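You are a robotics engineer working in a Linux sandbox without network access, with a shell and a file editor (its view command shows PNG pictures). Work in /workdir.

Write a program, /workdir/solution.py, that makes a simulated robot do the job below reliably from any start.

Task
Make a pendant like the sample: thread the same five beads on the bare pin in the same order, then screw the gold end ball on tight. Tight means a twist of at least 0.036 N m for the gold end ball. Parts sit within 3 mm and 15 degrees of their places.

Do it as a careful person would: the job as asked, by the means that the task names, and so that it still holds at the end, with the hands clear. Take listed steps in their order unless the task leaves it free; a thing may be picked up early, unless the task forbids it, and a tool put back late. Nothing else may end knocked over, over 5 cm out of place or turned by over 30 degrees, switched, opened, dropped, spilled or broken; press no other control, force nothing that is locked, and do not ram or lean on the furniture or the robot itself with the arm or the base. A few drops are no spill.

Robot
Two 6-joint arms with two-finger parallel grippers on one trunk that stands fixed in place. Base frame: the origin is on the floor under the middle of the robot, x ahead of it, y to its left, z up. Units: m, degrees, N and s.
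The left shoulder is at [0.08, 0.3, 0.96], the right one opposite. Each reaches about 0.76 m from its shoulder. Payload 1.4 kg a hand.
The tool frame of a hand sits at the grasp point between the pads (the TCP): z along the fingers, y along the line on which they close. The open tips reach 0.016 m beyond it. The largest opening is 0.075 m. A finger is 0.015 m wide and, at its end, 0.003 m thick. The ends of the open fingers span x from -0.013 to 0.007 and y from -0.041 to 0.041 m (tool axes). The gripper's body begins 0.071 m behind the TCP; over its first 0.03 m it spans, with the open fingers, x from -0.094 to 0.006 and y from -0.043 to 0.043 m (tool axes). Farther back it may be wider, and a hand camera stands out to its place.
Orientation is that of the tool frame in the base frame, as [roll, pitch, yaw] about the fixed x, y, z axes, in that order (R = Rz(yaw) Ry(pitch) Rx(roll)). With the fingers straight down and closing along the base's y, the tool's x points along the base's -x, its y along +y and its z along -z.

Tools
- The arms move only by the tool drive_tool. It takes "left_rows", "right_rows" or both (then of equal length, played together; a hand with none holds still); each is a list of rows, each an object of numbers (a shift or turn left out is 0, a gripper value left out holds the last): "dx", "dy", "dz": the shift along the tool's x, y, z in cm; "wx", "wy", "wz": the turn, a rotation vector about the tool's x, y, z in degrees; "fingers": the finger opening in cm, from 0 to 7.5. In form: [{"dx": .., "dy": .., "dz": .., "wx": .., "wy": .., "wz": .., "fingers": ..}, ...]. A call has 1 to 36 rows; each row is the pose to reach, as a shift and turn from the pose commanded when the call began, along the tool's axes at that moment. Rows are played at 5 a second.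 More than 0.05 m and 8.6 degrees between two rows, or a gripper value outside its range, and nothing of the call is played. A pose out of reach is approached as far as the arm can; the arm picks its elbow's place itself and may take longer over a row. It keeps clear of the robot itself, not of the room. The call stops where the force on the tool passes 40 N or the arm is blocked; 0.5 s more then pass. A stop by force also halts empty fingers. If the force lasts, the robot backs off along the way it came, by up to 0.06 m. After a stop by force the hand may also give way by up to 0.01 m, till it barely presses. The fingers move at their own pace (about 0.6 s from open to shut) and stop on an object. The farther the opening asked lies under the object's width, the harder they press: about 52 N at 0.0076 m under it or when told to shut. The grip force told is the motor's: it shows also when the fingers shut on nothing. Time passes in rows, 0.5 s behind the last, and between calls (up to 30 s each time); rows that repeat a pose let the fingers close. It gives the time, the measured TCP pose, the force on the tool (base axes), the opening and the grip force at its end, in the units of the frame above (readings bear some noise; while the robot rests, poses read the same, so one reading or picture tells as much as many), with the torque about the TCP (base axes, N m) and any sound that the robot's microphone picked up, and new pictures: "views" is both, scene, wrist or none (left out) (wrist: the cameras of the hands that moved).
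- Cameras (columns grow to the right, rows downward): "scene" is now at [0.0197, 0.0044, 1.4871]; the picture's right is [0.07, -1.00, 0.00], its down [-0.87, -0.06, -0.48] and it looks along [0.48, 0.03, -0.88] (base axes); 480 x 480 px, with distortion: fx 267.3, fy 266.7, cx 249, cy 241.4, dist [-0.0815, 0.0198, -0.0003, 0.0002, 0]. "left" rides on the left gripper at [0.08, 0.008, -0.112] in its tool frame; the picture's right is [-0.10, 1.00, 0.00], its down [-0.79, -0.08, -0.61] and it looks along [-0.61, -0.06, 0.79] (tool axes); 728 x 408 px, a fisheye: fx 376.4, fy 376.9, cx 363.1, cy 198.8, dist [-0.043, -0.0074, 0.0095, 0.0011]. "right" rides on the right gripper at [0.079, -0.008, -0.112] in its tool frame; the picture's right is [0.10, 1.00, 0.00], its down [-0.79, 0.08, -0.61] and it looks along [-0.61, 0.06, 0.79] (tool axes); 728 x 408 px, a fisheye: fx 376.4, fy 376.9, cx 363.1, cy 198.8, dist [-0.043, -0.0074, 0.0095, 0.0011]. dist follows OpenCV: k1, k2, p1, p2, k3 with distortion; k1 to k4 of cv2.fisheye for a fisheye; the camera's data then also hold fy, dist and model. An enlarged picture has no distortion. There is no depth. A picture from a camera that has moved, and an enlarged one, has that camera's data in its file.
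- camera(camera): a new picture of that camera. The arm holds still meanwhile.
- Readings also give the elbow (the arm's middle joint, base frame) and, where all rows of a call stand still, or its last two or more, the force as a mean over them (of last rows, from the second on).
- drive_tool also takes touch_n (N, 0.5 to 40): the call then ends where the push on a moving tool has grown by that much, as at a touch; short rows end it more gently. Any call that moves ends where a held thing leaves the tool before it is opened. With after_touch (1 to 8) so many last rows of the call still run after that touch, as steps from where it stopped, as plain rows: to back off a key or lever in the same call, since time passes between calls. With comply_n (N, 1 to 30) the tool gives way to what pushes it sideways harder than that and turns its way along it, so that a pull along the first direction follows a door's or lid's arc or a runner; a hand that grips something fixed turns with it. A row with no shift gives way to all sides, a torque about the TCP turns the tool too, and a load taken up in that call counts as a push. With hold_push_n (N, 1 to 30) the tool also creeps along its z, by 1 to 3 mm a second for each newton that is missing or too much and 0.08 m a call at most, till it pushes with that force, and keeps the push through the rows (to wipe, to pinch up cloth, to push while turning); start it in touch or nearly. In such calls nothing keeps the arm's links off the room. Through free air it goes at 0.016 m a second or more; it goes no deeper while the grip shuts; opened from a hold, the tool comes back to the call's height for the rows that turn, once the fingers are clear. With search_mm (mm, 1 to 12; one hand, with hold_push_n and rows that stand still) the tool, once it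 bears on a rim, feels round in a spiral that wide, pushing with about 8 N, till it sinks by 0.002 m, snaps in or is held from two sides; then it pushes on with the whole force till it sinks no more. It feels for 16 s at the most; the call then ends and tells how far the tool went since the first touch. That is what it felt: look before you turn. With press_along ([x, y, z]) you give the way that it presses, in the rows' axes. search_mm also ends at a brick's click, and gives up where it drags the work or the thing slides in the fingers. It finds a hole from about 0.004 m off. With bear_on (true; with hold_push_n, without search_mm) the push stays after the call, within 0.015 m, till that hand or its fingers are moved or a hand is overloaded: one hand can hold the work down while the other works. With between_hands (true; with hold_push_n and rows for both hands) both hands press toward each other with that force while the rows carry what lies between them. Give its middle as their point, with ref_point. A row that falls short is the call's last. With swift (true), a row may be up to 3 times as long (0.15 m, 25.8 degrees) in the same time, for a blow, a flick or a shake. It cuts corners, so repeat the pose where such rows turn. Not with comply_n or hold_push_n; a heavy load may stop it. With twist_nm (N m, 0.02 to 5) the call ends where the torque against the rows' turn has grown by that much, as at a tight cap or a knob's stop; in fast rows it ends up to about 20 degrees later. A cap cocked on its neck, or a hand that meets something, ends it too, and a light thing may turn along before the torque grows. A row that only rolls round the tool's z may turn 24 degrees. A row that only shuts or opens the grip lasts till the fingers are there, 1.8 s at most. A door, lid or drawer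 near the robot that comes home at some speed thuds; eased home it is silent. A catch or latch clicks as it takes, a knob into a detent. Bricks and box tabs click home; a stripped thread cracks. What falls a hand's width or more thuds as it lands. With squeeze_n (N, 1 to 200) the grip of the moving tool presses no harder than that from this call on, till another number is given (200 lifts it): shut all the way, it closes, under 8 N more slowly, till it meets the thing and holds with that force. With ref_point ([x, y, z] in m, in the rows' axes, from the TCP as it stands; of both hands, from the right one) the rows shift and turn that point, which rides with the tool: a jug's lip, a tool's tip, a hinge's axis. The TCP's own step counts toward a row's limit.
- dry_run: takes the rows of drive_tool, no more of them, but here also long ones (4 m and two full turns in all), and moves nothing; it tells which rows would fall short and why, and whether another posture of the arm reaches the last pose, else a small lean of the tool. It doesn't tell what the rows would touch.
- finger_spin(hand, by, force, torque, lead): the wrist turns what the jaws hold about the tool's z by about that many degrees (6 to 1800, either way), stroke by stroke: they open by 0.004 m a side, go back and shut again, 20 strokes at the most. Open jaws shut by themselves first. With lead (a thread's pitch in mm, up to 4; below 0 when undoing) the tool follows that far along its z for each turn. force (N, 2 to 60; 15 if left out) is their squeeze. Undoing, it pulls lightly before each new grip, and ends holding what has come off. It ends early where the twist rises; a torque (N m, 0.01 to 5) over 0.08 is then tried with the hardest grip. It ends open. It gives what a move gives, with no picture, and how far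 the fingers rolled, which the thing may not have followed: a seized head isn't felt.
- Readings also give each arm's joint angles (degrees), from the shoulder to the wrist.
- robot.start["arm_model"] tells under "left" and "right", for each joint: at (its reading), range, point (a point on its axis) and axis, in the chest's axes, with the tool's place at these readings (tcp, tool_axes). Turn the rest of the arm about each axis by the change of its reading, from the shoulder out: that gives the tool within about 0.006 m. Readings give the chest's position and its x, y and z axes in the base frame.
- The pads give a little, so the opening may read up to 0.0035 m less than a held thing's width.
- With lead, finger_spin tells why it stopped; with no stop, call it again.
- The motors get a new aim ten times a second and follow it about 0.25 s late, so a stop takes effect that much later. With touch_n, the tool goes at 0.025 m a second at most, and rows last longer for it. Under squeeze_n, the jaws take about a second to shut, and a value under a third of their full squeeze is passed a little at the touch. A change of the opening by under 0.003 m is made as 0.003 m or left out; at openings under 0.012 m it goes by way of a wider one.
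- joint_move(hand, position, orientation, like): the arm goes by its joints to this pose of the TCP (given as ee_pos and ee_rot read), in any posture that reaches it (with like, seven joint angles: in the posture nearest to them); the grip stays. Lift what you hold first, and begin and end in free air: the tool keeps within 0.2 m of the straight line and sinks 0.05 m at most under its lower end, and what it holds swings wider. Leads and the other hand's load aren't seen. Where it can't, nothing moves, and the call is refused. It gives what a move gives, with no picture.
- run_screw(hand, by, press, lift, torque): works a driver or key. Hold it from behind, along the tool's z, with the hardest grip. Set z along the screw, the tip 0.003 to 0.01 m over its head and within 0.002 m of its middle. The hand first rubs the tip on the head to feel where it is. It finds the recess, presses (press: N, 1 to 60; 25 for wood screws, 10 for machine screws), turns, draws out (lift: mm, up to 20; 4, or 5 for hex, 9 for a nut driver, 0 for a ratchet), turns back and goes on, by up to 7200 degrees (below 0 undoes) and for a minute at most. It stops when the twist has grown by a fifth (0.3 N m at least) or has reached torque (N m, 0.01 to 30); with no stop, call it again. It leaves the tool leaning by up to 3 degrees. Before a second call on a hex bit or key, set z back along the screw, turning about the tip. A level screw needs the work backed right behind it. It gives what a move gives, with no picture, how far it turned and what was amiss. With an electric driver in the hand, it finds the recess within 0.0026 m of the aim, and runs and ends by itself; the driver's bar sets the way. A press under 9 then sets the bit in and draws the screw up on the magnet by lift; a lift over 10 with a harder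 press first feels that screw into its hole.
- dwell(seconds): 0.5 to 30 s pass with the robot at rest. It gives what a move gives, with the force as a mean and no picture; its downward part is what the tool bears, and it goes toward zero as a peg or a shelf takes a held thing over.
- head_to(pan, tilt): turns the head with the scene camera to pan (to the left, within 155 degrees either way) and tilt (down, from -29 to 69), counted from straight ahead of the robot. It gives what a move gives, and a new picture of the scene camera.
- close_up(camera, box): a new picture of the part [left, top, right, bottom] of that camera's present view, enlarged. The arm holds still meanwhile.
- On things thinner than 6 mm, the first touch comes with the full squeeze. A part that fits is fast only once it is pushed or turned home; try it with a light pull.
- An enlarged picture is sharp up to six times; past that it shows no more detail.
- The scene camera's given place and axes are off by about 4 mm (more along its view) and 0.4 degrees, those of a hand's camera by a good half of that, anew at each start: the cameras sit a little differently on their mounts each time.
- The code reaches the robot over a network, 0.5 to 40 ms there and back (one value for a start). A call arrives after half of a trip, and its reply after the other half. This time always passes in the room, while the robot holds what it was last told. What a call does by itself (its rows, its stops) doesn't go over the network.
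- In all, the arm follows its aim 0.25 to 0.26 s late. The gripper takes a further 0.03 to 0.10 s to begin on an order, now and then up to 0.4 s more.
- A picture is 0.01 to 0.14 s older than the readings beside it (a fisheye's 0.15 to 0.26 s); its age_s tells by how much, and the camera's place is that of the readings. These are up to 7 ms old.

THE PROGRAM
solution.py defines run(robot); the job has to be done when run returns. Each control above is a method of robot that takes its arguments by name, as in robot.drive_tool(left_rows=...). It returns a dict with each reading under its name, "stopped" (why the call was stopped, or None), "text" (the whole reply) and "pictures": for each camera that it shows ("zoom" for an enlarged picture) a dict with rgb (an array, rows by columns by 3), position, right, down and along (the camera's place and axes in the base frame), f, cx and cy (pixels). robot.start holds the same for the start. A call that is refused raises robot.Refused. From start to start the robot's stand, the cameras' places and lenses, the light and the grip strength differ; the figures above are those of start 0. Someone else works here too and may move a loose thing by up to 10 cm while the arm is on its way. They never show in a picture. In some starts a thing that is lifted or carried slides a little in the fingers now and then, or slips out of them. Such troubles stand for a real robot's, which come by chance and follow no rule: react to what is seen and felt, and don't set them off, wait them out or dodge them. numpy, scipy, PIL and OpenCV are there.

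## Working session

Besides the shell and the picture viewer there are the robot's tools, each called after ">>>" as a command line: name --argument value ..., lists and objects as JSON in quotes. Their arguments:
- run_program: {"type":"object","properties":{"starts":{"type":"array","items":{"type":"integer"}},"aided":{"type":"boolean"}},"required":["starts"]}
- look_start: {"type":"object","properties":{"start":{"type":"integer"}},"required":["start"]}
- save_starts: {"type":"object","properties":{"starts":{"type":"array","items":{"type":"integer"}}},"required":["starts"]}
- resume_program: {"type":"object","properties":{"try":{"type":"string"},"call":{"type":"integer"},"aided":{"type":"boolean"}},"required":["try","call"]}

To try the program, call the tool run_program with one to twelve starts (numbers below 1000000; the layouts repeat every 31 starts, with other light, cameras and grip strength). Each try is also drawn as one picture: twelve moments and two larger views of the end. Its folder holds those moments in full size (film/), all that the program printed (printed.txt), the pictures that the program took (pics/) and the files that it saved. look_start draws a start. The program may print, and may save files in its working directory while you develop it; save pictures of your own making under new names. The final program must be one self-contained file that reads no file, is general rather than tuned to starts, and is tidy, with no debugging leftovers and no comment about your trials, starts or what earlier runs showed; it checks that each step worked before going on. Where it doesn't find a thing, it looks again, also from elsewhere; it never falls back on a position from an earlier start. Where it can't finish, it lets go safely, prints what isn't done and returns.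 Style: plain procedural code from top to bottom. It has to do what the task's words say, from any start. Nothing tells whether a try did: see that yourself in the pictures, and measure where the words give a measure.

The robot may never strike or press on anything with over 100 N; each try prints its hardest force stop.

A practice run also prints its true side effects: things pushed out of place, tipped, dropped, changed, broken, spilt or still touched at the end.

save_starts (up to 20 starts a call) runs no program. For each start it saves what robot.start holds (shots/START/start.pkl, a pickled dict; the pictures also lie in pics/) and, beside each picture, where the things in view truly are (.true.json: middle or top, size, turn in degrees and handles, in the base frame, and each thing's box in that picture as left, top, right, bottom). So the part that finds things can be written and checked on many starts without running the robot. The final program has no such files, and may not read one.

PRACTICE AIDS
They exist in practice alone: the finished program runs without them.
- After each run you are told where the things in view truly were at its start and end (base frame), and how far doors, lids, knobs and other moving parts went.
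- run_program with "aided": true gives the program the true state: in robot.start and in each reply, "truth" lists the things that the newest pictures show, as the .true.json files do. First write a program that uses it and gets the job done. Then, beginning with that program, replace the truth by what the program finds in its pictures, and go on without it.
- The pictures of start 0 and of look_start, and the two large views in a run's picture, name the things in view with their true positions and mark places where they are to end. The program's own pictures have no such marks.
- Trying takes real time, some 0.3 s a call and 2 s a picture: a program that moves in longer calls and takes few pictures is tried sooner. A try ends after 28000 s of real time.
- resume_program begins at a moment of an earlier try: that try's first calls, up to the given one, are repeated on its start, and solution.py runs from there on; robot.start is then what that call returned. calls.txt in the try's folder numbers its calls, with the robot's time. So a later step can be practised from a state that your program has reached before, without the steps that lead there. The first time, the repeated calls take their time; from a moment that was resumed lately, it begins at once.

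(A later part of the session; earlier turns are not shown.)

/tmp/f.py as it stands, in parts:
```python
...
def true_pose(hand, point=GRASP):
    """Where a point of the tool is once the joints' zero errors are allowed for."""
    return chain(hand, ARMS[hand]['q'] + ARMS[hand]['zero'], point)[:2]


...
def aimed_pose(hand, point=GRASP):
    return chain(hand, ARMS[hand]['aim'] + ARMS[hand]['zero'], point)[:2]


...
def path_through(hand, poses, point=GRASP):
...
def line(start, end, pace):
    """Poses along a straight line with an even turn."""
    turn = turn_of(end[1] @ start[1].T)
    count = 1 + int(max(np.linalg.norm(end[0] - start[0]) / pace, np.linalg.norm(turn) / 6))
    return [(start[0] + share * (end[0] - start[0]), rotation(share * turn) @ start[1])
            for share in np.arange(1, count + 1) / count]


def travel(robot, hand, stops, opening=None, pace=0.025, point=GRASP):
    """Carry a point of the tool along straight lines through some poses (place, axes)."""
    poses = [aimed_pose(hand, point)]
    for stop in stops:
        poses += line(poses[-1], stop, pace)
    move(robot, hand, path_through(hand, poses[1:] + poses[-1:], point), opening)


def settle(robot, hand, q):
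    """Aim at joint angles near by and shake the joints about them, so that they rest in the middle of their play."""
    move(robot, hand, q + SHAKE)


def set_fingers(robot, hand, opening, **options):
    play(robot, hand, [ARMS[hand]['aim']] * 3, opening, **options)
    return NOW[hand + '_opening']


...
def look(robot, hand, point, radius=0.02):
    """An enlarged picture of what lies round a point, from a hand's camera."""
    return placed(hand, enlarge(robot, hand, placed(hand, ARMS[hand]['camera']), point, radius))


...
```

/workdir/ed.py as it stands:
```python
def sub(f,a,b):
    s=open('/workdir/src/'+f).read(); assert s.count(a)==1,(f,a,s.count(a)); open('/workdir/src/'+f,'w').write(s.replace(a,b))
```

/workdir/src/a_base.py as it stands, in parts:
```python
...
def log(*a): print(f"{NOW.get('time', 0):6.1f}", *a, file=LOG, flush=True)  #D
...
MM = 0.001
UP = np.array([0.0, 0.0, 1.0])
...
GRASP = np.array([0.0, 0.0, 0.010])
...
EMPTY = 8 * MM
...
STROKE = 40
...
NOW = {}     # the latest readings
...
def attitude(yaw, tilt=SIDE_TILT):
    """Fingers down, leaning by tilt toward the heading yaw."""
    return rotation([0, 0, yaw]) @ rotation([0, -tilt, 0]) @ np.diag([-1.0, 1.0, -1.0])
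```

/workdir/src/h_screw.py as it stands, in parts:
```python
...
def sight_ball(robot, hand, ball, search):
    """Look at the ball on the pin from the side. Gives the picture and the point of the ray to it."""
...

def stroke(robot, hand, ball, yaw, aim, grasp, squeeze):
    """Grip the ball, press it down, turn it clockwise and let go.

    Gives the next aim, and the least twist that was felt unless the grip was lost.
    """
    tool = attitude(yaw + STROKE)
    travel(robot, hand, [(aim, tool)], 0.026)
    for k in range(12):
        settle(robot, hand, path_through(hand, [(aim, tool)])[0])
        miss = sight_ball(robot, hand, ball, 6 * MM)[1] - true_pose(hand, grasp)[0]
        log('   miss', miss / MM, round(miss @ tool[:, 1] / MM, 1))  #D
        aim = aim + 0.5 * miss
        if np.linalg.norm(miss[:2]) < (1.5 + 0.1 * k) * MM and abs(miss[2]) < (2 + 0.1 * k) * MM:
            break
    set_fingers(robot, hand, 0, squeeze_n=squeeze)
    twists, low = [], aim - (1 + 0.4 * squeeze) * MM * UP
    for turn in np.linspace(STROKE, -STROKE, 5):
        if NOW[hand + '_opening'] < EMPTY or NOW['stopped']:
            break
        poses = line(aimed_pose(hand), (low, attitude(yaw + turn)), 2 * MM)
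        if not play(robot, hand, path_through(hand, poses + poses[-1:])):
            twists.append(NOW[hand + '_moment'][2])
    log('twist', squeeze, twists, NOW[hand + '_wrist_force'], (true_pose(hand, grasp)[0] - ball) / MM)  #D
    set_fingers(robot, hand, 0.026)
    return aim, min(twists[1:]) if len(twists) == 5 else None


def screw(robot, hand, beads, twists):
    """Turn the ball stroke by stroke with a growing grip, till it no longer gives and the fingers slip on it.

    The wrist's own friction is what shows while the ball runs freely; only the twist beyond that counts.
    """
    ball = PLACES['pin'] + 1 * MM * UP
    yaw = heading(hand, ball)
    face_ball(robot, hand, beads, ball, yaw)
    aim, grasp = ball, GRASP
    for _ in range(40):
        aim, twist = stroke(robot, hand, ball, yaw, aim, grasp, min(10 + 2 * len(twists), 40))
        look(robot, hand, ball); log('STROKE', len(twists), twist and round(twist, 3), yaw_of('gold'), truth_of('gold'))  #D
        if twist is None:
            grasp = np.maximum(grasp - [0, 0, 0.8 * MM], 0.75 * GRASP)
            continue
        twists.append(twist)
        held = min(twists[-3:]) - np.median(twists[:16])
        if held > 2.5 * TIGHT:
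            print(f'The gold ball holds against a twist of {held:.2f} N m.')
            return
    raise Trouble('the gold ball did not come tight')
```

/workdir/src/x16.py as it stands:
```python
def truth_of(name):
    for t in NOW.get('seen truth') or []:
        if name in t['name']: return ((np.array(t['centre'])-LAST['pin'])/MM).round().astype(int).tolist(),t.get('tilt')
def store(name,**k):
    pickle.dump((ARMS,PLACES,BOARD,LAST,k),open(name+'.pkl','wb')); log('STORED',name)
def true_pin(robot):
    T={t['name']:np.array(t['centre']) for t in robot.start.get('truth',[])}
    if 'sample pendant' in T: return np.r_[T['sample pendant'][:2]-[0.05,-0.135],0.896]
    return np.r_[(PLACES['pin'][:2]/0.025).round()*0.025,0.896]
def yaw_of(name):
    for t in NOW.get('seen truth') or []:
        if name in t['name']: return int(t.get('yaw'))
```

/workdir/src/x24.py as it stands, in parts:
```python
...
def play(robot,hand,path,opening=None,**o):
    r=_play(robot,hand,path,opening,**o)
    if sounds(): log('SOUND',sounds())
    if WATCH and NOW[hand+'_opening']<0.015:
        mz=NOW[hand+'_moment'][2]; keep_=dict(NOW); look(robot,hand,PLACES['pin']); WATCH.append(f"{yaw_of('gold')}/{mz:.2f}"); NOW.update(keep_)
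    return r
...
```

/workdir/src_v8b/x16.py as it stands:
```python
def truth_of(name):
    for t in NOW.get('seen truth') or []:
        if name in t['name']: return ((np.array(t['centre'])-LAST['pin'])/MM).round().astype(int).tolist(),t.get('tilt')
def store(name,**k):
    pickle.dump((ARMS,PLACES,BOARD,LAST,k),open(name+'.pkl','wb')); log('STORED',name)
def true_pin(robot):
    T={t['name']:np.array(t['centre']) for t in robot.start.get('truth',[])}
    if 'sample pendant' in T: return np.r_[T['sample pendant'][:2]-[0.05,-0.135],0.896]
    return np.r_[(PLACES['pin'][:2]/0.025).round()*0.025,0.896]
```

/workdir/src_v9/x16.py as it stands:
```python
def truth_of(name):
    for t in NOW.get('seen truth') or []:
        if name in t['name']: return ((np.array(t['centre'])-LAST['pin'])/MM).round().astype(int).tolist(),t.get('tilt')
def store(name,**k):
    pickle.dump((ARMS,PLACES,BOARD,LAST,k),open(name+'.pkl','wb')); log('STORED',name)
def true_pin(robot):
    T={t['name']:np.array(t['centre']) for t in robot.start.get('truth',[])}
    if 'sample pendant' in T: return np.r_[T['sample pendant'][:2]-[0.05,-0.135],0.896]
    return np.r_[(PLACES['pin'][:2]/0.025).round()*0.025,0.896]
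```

```bash
cd /workdir && cat src/a_base.py src/b_arm.py && cat src/x28.py && cat t_end.py
```

```text
"""Make a pendant like the sample: thread its five beads on the bare pin and screw the gold ball on tight.

The head's camera maps the board and reads the sample. The arms' readings are too coarse for a bead's bore,
so each part is picked and threaded under the hand's own camera, looking straight down on it.
"""
from contextlib import suppress
from functools import lru_cache, partial
from itertools import permutations

import cv2
import numpy as np
from scipy import ndimage
from scipy.optimize import least_squares
from scipy.spatial.transform import Rotation
import pickle  #D
np.set_printoptions(linewidth=200, suppress=True, precision=2)  #D
DBG = []  #D
LOG = open('dbg.txt', 'w')  #D
def log(*a): print(f"{NOW.get('time', 0):6.1f}", *a, file=LOG, flush=True)  #D
def keep(name, im): DBG.append(name); cv2.imwrite(f'd{len(DBG):03d}_{name}.jpg', im)  #D

MM = 0.001
UP = np.array([0.0, 0.0, 1.0])
OTHER = {'left': 'right', 'right': 'left'}
SIDE = {'left': 1, 'right': -1}

# The arm: its six working joints, and a dying shake of them (degrees) that outdoes their friction.
JOINTS = [0, 1, 3, 4, 5, 6]
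SHAKE = np.array([(1.2, 1.2, -1.1, -1.1, 0.9, 0.9, -0.7, -0.7, 0, 0),
                  (1, -1, 1, -1, 1, -1, 0.8, -0.6, 0, 0),
                  (0, 1, 1, -1, -1, 0.8, 0.8, -0.6, 0, 0)])[[0, 1, 2, 2, 0, 2]].T * [0.37, 0.9, 0.5, 0.4, 0.3, 0.25]

# The hand, in tool axes: where a bead is held, and the pads' front corners.
GRASP = np.array([0.0, 0.0, 0.010])
FINGER_REACH = 7.5 * MM
EMPTY = 8 * MM
PAD_CORNER = np.array([0.005, 0.0, 0.016])
FINGER_HULL = [(0.008, 0.003, 0.017), (0.007, 0.025, -0.04), (-0.05, 0.025, -0.04)]
FINGER_OUTLINES = {
    -1: [(-2.75, -7.6), (0, 0), (1.0, -0.15), (1.8, 0.1), (2.8, -0.7), (5.05, -7.6)],
    1: [(-5.4, -7.6), (-2.85, -0.5), (-1.6, 0.35), (-0.8, 0), (0, 0), (1.1, -7.6)]}

# Leaning one way the hand's camera looks at the fingertips from the side; leaning the other way,
# with the wrist rolled round, it looks straight down on them.
SIDE_TILT = 35
SIDE_JOINTS = np.array([30.0, 40, 80, 55, 90, 0])
STROKE = 40
OVERHEAD_LEAN = 25
OVERHEAD_ROLLS = (-115, -90, -65)

# The parts: radius, half axis along the bore and half height (mm), and their tone.
SHAPES = {'green': (8.0, 6.6, 5.5), 'pink': (8.0, 6.6, 5.5), 'blue': (8.0, 6.6, 5.5),
          'red': (7.0, 5.4, 4.5), 'white': (8.47, 8.3, 6.5), 'gold': (7.0, 7.0, 6.5),
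          'silver': (7.25, 5.5, 4.5), 'black': (7.0, 5.4, 4.5)}
TONES = {'green': (4.84, -0.31, -0.26), 'pink': (5.08, 0.59, 0.2), 'blue': (4.9, -0.04, 0.47),
         'black': (4.57, 0.15, -0.01), 'red': (4.78, 0.75, 0), 'white': (5.32, 0.11, -0.02),
         'silver': (5.27, 0.11, -0.05), 'gold': (5.12, 0.23, -0.31)}
FLUTES, FLUTE_DEPTH = 12, 0.035
MOUTH_RADII = (2.1, 2.88)
BEAD_COUNT = 5

# The twist (N m) from which the ball counts as tight.
TIGHT = 0.036

# The pin, its holder's plates (half length, half width, drop), the board's half size and the stands on it (mm).
PIN_RADIUS = 1.5
PIN_FLAT = 0.62
PIN_LENGTH = 61 * MM
BALL_SEAT = 2 * MM
HOLDER = [(17.65, 13.67, 0), (17.65, 13.67, 15), (24.5, 19.5, 15)]
HOLDER_HEIGHT = 27 * MM
HOLDER_TO_TIP = 63 * MM
FELT = (185, 90)
FELT_TO_TIP = 87.5 * MM
STAND_TOP = 13 * MM
STAND_HEIGHT = 10.5 * MM

# How high over the pin's tip the hands travel, and the head's pans and tilts for looking over the board.
CRUISE = 32 * MM
HEAD_VIEWS = [(0, 56), (-25, 56), (25, 56), (0, 42)]

NOW = {}     # the latest readings
ARMS = {}    # what is known about each arm
PLACES = {}  # where the things are
HELD = {}    # the part in the fingers: its name, and its middle and lower mouth in the tool's axes
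BOARD = {}   # the board's middle and axes, and the tones of its beads
STANDS = {}  # each part's stand, from the pin in the board's axes; from afar a bare stand looks like some parts
BARE = []    # places at which a close look showed no part
LAST = {}  #D


class Trouble(Exception):
    """A step can't be finished."""


def unit(v):
    return np.asarray(v, float) / np.linalg.norm(v)


def rotation(degrees):
    return cv2.Rodrigues(np.radians(np.asarray(degrees, float)))[0]


def turn_of(R):
    return Rotation.from_matrix(R).as_rotvec(degrees=True)


def attitude(yaw, tilt=SIDE_TILT):
    """Fingers down, leaning by tilt toward the heading yaw."""
    return rotation([0, 0, yaw]) @ rotation([0, -tilt, 0]) @ np.diag([-1.0, 1.0, -1.0])


# ---------------------------------------------------------------- the arms

def chain(hand, q, point=(0, 0, 0)):
    """Place of a point of the tool, the tool's axes and their Jacobian at the joint angles q."""
    model = ARMS[hand]['model']
    R, shift = np.array(NOW['chest axes'], float).T, ARMS[hand]['chest']
    axes, pivots = [], []
    for i, angle in zip(JOINTS, q):
        axis, pivot = unit(R @ model['axis'][i]), R @ model['point'][i] + shift
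        turn = rotation(axis * (angle - model['at'][i]))
        R, shift = turn @ R, turn @ (shift - pivot) + pivot
        axes.append(axis)
        pivots.append(pivot)
    tool = R @ np.transpose(model['tool_axes'])
    place = R @ model['tcp'] + shift + tool @ point
    return place, tool, np.c_[np.radians(np.cross(axes, place - np.array(pivots))), axes].T


def joints_for(hand, place, tool, q, point=(0, 0, 0)):
    for _ in range(12):
        p, R, jacobian = chain(hand, q, point)
        step = np.linalg.solve(jacobian, np.r_[place - p, turn_of(tool @ R.T)])
        q = q + step / max(1, np.abs(step).max() / 15)
        if np.abs(step).max() < 0.002:
            return q
    raise Trouble(f'the {hand} hand does not reach that far')


def read_pose(hand):
    return (np.array(NOW[hand + '_ee_pos']),
            Rotation.from_euler('xyz', NOW[hand + '_ee_rot'], degrees=True).as_matrix())


def true_pose(hand, point=GRASP):
    """Where a point of the tool is once the joints' zero errors are allowed for."""
    return chain(hand, ARMS[hand]['q'] + ARMS[hand]['zero'], point)[:2]


def note(reply):
    """Take in the readings. The tool's pose tells the joint angles more finely, unless the arm is stretched out."""
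    NOW.update(reply)
    for hand, arm in ARMS.items():
        arm['q'] = np.array(NOW[hand + '_joint angles'])[JOINTS]
        with suppress(Trouble):
            arm['q'] = joints_for(hand, *read_pose(hand), arm['q'])
    return reply


def in_rows(hand, path):
    """A path of joint angles, with more of them wherever a step is too long for one row."""
    steps = [ARMS[hand]['aim']]
    for q in path:
        (p0, R0, _), (p, R, _) = chain(hand, steps[-1]), chain(hand, q)
        count = 1 + int(max(np.linalg.norm(p - p0) / 0.04, np.linalg.norm(turn_of(R0.T @ R)) / 7))
        steps += list(np.linspace(steps[-1], q, count + 1)[1:])
    return steps[1:]


def play(robot, hand, path, opening=None, **options):
    """Command a path of joint angles. Gives the reason why it was cut short, if it was."""
    arm, path = ARMS[hand], in_rows(hand, path)
    for k in range(0, len(path), 36):
        p0, R0, _ = chain(hand, arm['aim'])
        rows = []
        for q in path[k:k + 36]:
            p, R, _ = chain(hand, q)
            row = np.r_[R0.T @ (p - p0) * 100, turn_of(R0.T @ R)].tolist()
            rows.append(dict(zip(('dx', 'dy', 'dz', 'wx', 'wy', 'wz'), row)))
        if opening is not None:
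            rows[0]['fingers'] = float(opening * 100)
        stopped = note(robot.drive_tool(**{hand + '_rows': rows}, **options))['stopped']
        arm['aim'] = arm['q'] if stopped else q
        if stopped:
            log('   stopped', hand, stopped)  #D
            return stopped
    return None


def move(robot, hand, path, opening=None):
    stopped = play(robot, hand, path, opening)
    if stopped:
        raise Trouble(f'the {hand} arm was stopped: {stopped}')


def aimed_pose(hand, point=GRASP):
    return chain(hand, ARMS[hand]['aim'] + ARMS[hand]['zero'], point)[:2]


def held_up(hand):
    """Whether the hand bears on something: it stays higher over its aim than friction explains."""
    return true_pose(hand)[0][2] - aimed_pose(hand)[0][2] > 11 * MM


def path_through(hand, poses, point=GRASP):
    arm = ARMS[hand]
    q, path = arm['aim'] + arm['zero'], []
    for place, tool in poses:
        q = joints_for(hand, place, tool, q, point)
        path.append(q - arm['zero'])
    return path


def line(start, end, pace):
    """Poses along a straight line with an even turn."""
    turn = turn_of(end[1] @ start[1].T)
    count = 1 + int(max(np.linalg.norm(end[0] - start[0]) / pace, np.linalg.norm(turn) / 6))
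    return [(start[0] + share * (end[0] - start[0]), rotation(share * turn) @ start[1])
            for share in np.arange(1, count + 1) / count]


def travel(robot, hand, stops, opening=None, pace=0.025, point=GRASP):
    """Carry a point of the tool along straight lines through some poses (place, axes)."""
    poses = [aimed_pose(hand, point)]
    for stop in stops:
        poses += line(poses[-1], stop, pace)
    move(robot, hand, path_through(hand, poses[1:] + poses[-1:], point), opening)


def settle(robot, hand, q):
    """Aim at joint angles near by and shake the joints about them, so that they rest in the middle of their play."""
    move(robot, hand, q + SHAKE)


def set_fingers(robot, hand, opening, **options):
    play(robot, hand, [ARMS[hand]['aim']] * 3, opening, **options)
    log('   fingers', hand, opening, NOW[hand + '_opening'], NOW[hand + '_finger_force'], NOW['stopped'] or '', [l for l in NOW['text'].split('\n') if 'sound' in l or 'hear' in l])  #D
    return NOW[hand + '_opening']


def heading(hand, place):
    """The yaw in which the arm stretches toward a place."""
    reach = place - ARMS[hand]['chest'] - ARMS[hand]['model']['point'][0]
    return np.degrees(np.arctan2(reach[1], reach[0]))


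def overhead(hand, place, point=GRASP, roll=None):
    """The joint angles to ask for that put a point of the tool at a place, with the camera right above it."""
    roll = roll or ARMS[hand]['roll']

    def misfit(q):
        p, R, _ = chain(hand, np.r_[q, roll] + ARMS[hand]['zero'], point)
        return np.r_[(p - place) * 5, R[2, 1], R[2, 0] - np.sin(np.radians(OVERHEAD_LEAN))]
    low, high = np.array(ARMS[hand]['model']['range'])[JOINTS[:5]].T
    return np.r_[least_squares(misfit, [40, 40, 80, 55, 115], bounds=(low + 12, high - 2)).x, roll]


def swing(robot, hand, q, opening=None):
    """Go to other joint angles through free air."""
    start = ARMS[hand]['aim']
    count = 1 + int(np.linalg.norm((q - start) * [1.4, 1.4, 1.2, 1, 1, 1]) / 5)
    move(robot, hand, [start + (q - start) * min(1, k / count) for k in range(1, count + 2)], opening)


def glide(robot, hand, places, opening=None, pace=0.02):
    """Carry the grasp point through some places, with the camera above it all the way."""
    points = [aimed_pose(hand)[0]]
    for place in places:
        points += list(np.linspace(points[-1], place, 2 + int(np.linalg.norm(place - points[-1]) / pace))[1:])
    move(robot, hand, [overhead(hand, point) for point in points[1:] + points[-1:]], opening)


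def above(place):
    """The point over a place at which the fingers clear everything on the board."""
    return np.r_[place[:2], max(place[2], PLACES['pin'][2] + CRUISE)]


def rise(robot, hand):
    """Go straight up till the hand is clear; from there on its wrist has the usual roll."""
    place, tool = aimed_pose(hand)
    if abs(ARMS[hand]['aim'][5] - ARMS[hand]['roll']) < 10:
        glide(robot, hand, [above(place)], pace=6 * MM)
    else:
        travel(robot, hand, [(above(place), tool)], pace=6 * MM)
    ARMS[hand]['roll'] = OVERHEAD_ROLLS[0]


def park(robot, hand):
    """Take the hand out to its side, where it hides nothing from the head."""
    if not ARMS[hand]['parked']:
        if 'pin' in PLACES:
            rise(robot, hand)
        swing(robot, hand, overhead(hand, ARMS[hand]['chest'] + [0.33, 0.41 * SIDE[hand], 0.01]))
        ARMS[hand]['parked'] = True
def ft(name):
    for t in NOW.get('seen truth') or []:
        if name in t['name']: return [round(v*1000)-800 for v in t['foot_top_z']]
def peek(robot,hand):
    k=dict(NOW); pic=look(robot,hand,PLACES['pin']); s=NOW['seen truth']; r=yaw_of('gold'),yaw_of('black'),ft('gold'),ft('black'),ft('pink'),ft('white'); NOW.update(k); NOW['seen truth']=s; LAST['pic']=pic; return r
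def xstroke(robot, hand, ball, yaw, aim, squeeze, deep, dz, turns):
    tool = attitude(yaw + turns[0])
    travel(robot, hand, [(aim-deep*MM*UP, tool)], 0.026)
    for k in range(12):
        settle(robot, hand, path_through(hand, [(aim-deep*MM*UP, tool)])[0])
        miss = sight_ball(robot, hand, ball, 6 * MM)[1] - deep*MM*UP - true_pose(hand, GRASP)[0]
        aim = aim + 0.5 * miss
        if np.linalg.norm(miss[:2]) < (1.5 + 0.1 * k) * MM and abs(miss[2]) < (1.2 + 0.1 * k) * MM:
            break
    set_fingers(robot, hand, 0, squeeze_n=squeeze)
    out=[f'{peek(robot,hand)[0]}']
    for turn in turns[1:]:
        poses = line(aimed_pose(hand), (aim + (dz-deep) * MM * UP, attitude(yaw + turn)), 2 * MM)
        play(robot, hand, path_through(hand, poses + poses[-1:]))
        p=peek(robot,hand)
        out.append(f"{p[0]}/{NOW[hand + '_moment'][2]:.2f}/f{NOW[hand + '_wrist_force'][2]:.1f}/h{(true_pose(hand)[0]-ball)[2]/MM:.1f}/b{p[1]},{p[3][1]}")
        if turn==0: keep('mid',cv2.resize(LAST['pic']['rgb'][...,::-1],(400,400)))
    ff=NOW[hand+'_finger_force']
    set_fingers(robot, hand, 0.026)
    log('X',squeeze,ff,'deep',deep,'dz',dz,*out,'end',*peek(robot,hand))
    return aim
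def run(robot):
    A,P,B,L,k=pickle.load(open('/workdir/runs/059_start124012/late.pkl','rb'))
    ARMS.update(A); PLACES.update(P); BOARD.update(B); LAST.update(L); hand=k['hand']; aim=k['aim']
    note(robot.dwell(seconds=0.5))
    ball = PLACES['pin'] + 1 * MM * UP
    yaw = heading(hand, ball)
    F=[40,20,0,-20,-40]
    for deep in (0,0,-2,-2,-2,-2,3,-2,3,-2,5,-2,3,5,3):
        aim=xstroke(robot,hand,ball,yaw,aim,35,deep,-5,F)
    park(robot,hand)
import sys,re,glob
for r in sorted(glob.glob(f'runs/{sys.argv[1]}*')):
    print('==',r); tw=None
    for l in open(r+'/dbg.txt'):
        if 'stopped' in l or 'TROUBLE' in l: print('   ',l.strip()[:120])
        m=re.match(r' *[\d.]+ twist (\d+) (\[.*?\]) (\[.*?\]) (.*)',l)
        if m: tw=m.groups()
        m=re.match(r' *[\d.]+ STROKE (\d+) (\S+) (\S+) (.*)',l)
        if m and (int(m.group(1)) in (0,10) or int(m.group(1))>=17): print('  ',m.group(1),tw[0],m.group(3),tw[1],'fz',tw[2].split()[-1][:-1],'dz',tw[3].strip('[] ').split()[-1],m.group(4))
```

```bash
cd /workdir && cp -r src src_v9b && python3 - <<'EOF'
from ed import sub
sub('h_screw.py','''def stroke(robot, hand, ball, yaw, aim, grasp, squeeze):
    """Grip the ball, press it down, turn it clockwise and let go.

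    Gives the next aim, and the least twist that was felt unless the grip was lost.
    """
    tool = attitude(yaw + STROKE)
    travel(robot, hand, [(aim, tool)], 0.026)
    for k in range(12):
        settle(robot, hand, path_through(hand, [(aim, tool)])[0])
        miss = sight_ball(robot, hand, ball, 6 * MM)[1] - true_pose(hand, grasp)[0]
        log('   miss', miss / MM, round(miss @ tool[:, 1] / MM, 1))  #D
        aim = aim + 0.5 * miss
        if np.linalg.norm(miss[:2]) < (1.5 + 0.1 * k) * MM and abs(miss[2]) < (2 + 0.1 * k) * MM:
            break
    set_fingers(robot, hand, 0, squeeze_n=squeeze)
    twists, low = [], aim - (1 + 0.4 * squeeze) * MM * UP
    for turn in np.linspace(STROKE, -STROKE, 5):
        if NOW[hand + '_opening'] < EMPTY or NOW['stopped']:
            break
        poses = line(aimed_pose(hand), (low, attitude(yaw + turn)), 2 * MM)
        if not play(robot, hand, path_through(hand, poses + poses[-1:])):
            twists.append(NOW[hand + '_moment'][2])
    log('twist', squeeze, twists, NOW[hand + '_wrist_force'], (true_pose(hand, grasp)[0] - ball) / MM)  #D
    set_fingers(robot, hand, 0.026)
    return aim, min(twists[1:]) if len(twists) == 5 else None
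''','''def stroke(robot, hand, ball, yaw, aim, depth, squeeze):
    """Grip the ball with the fingers lower than usual by a depth, press it down, turn it clockwise and let go.

    Gives the next aim, and the least twist that was felt under way unless the grip was lost.
    """
    tool, down = attitude(yaw + STROKE), -depth * UP
    travel(robot, hand, [(aim + down, tool)], 0.026)
    for k in range(12):
        settle(robot, hand, path_through(hand, [(aim + down, tool)])[0])
        miss = sight_ball(robot, hand, ball, 6 * MM)[1] + down - true_pose(hand)[0]
        log('   miss', miss / MM, round(miss @ tool[:, 1] / MM, 1))  #D
        aim = aim + 0.5 * miss
        if np.linalg.norm(miss[:2]) < (1.5 + 0.1 * k) * MM and abs(miss[2]) < (1.6 + 0.1 * k) * MM:
            break
    set_fingers(robot, hand, 0, squeeze_n=squeeze)
    twists = []
    for turn in np.linspace(STROKE, -STROKE, 5):
        if NOW[hand + '_opening'] < EMPTY or NOW['stopped']:
            break
        poses = line(aimed_pose(hand), (aim + down - 5 * MM * UP, attitude(yaw + turn)), 2 * MM)
        if not play(robot, hand, path_through(hand, poses + poses[-1:])):
            twists.append(NOW[hand + '_moment'][2])
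    log('twist', squeeze, twists, NOW[hand + '_wrist_force'], (true_pose(hand)[0] - ball) / MM)  #D
    set_fingers(robot, hand, 0.026)
    return aim, min(twists[2:]) if len(twists) == 5 else None
''')
sub('h_screw.py','''    """Turn the ball stroke by stroke with a growing grip, till it no longer gives and the fingers slip on it.

    The wrist's own friction is what shows while the ball runs freely; only the twist beyond that counts.
    """''','''    """Turn the ball stroke by stroke with a growing grip, till it no longer gives and the fingers slip on it.

    The grip goes ever deeper too, so that the top bead turns along and does not brake the ball before it is home.
    The wrist's own friction is what shows while the ball runs freely; only the twist beyond that counts.
    """''')
sub('h_screw.py','''    aim, grasp = ball, GRASP
    for _ in range(40):
        aim, twist = stroke(robot, hand, ball, yaw, aim, grasp, min(10 + 2 * len(twists), 40))
        look(robot, hand, ball); log('STROKE', len(twists), twist and round(twist, 3), yaw_of('gold'), truth_of('gold'))  #D
        if twist is None:
            grasp = np.maximum(grasp - [0, 0, 0.8 * MM], 0.75 * GRASP)
            continue
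''','''    aim, lost = ball, 0
    for _ in range(45):
        depth = min(0.25 * len(twists) + 0.8 * lost, 4) * MM
        aim, twist = stroke(robot, hand, ball, yaw, aim, depth, min(10 + 2 * len(twists), 35))
        look(robot, hand, ball); log('STROKE', len(twists), twist and round(twist, 3), yaw_of('gold'), truth_of('gold'))  #D
        if twist is None:
            lost += 1
            continue
''')
EOF
./mk.sh x16.py && echo ok
```

```text
ok
```

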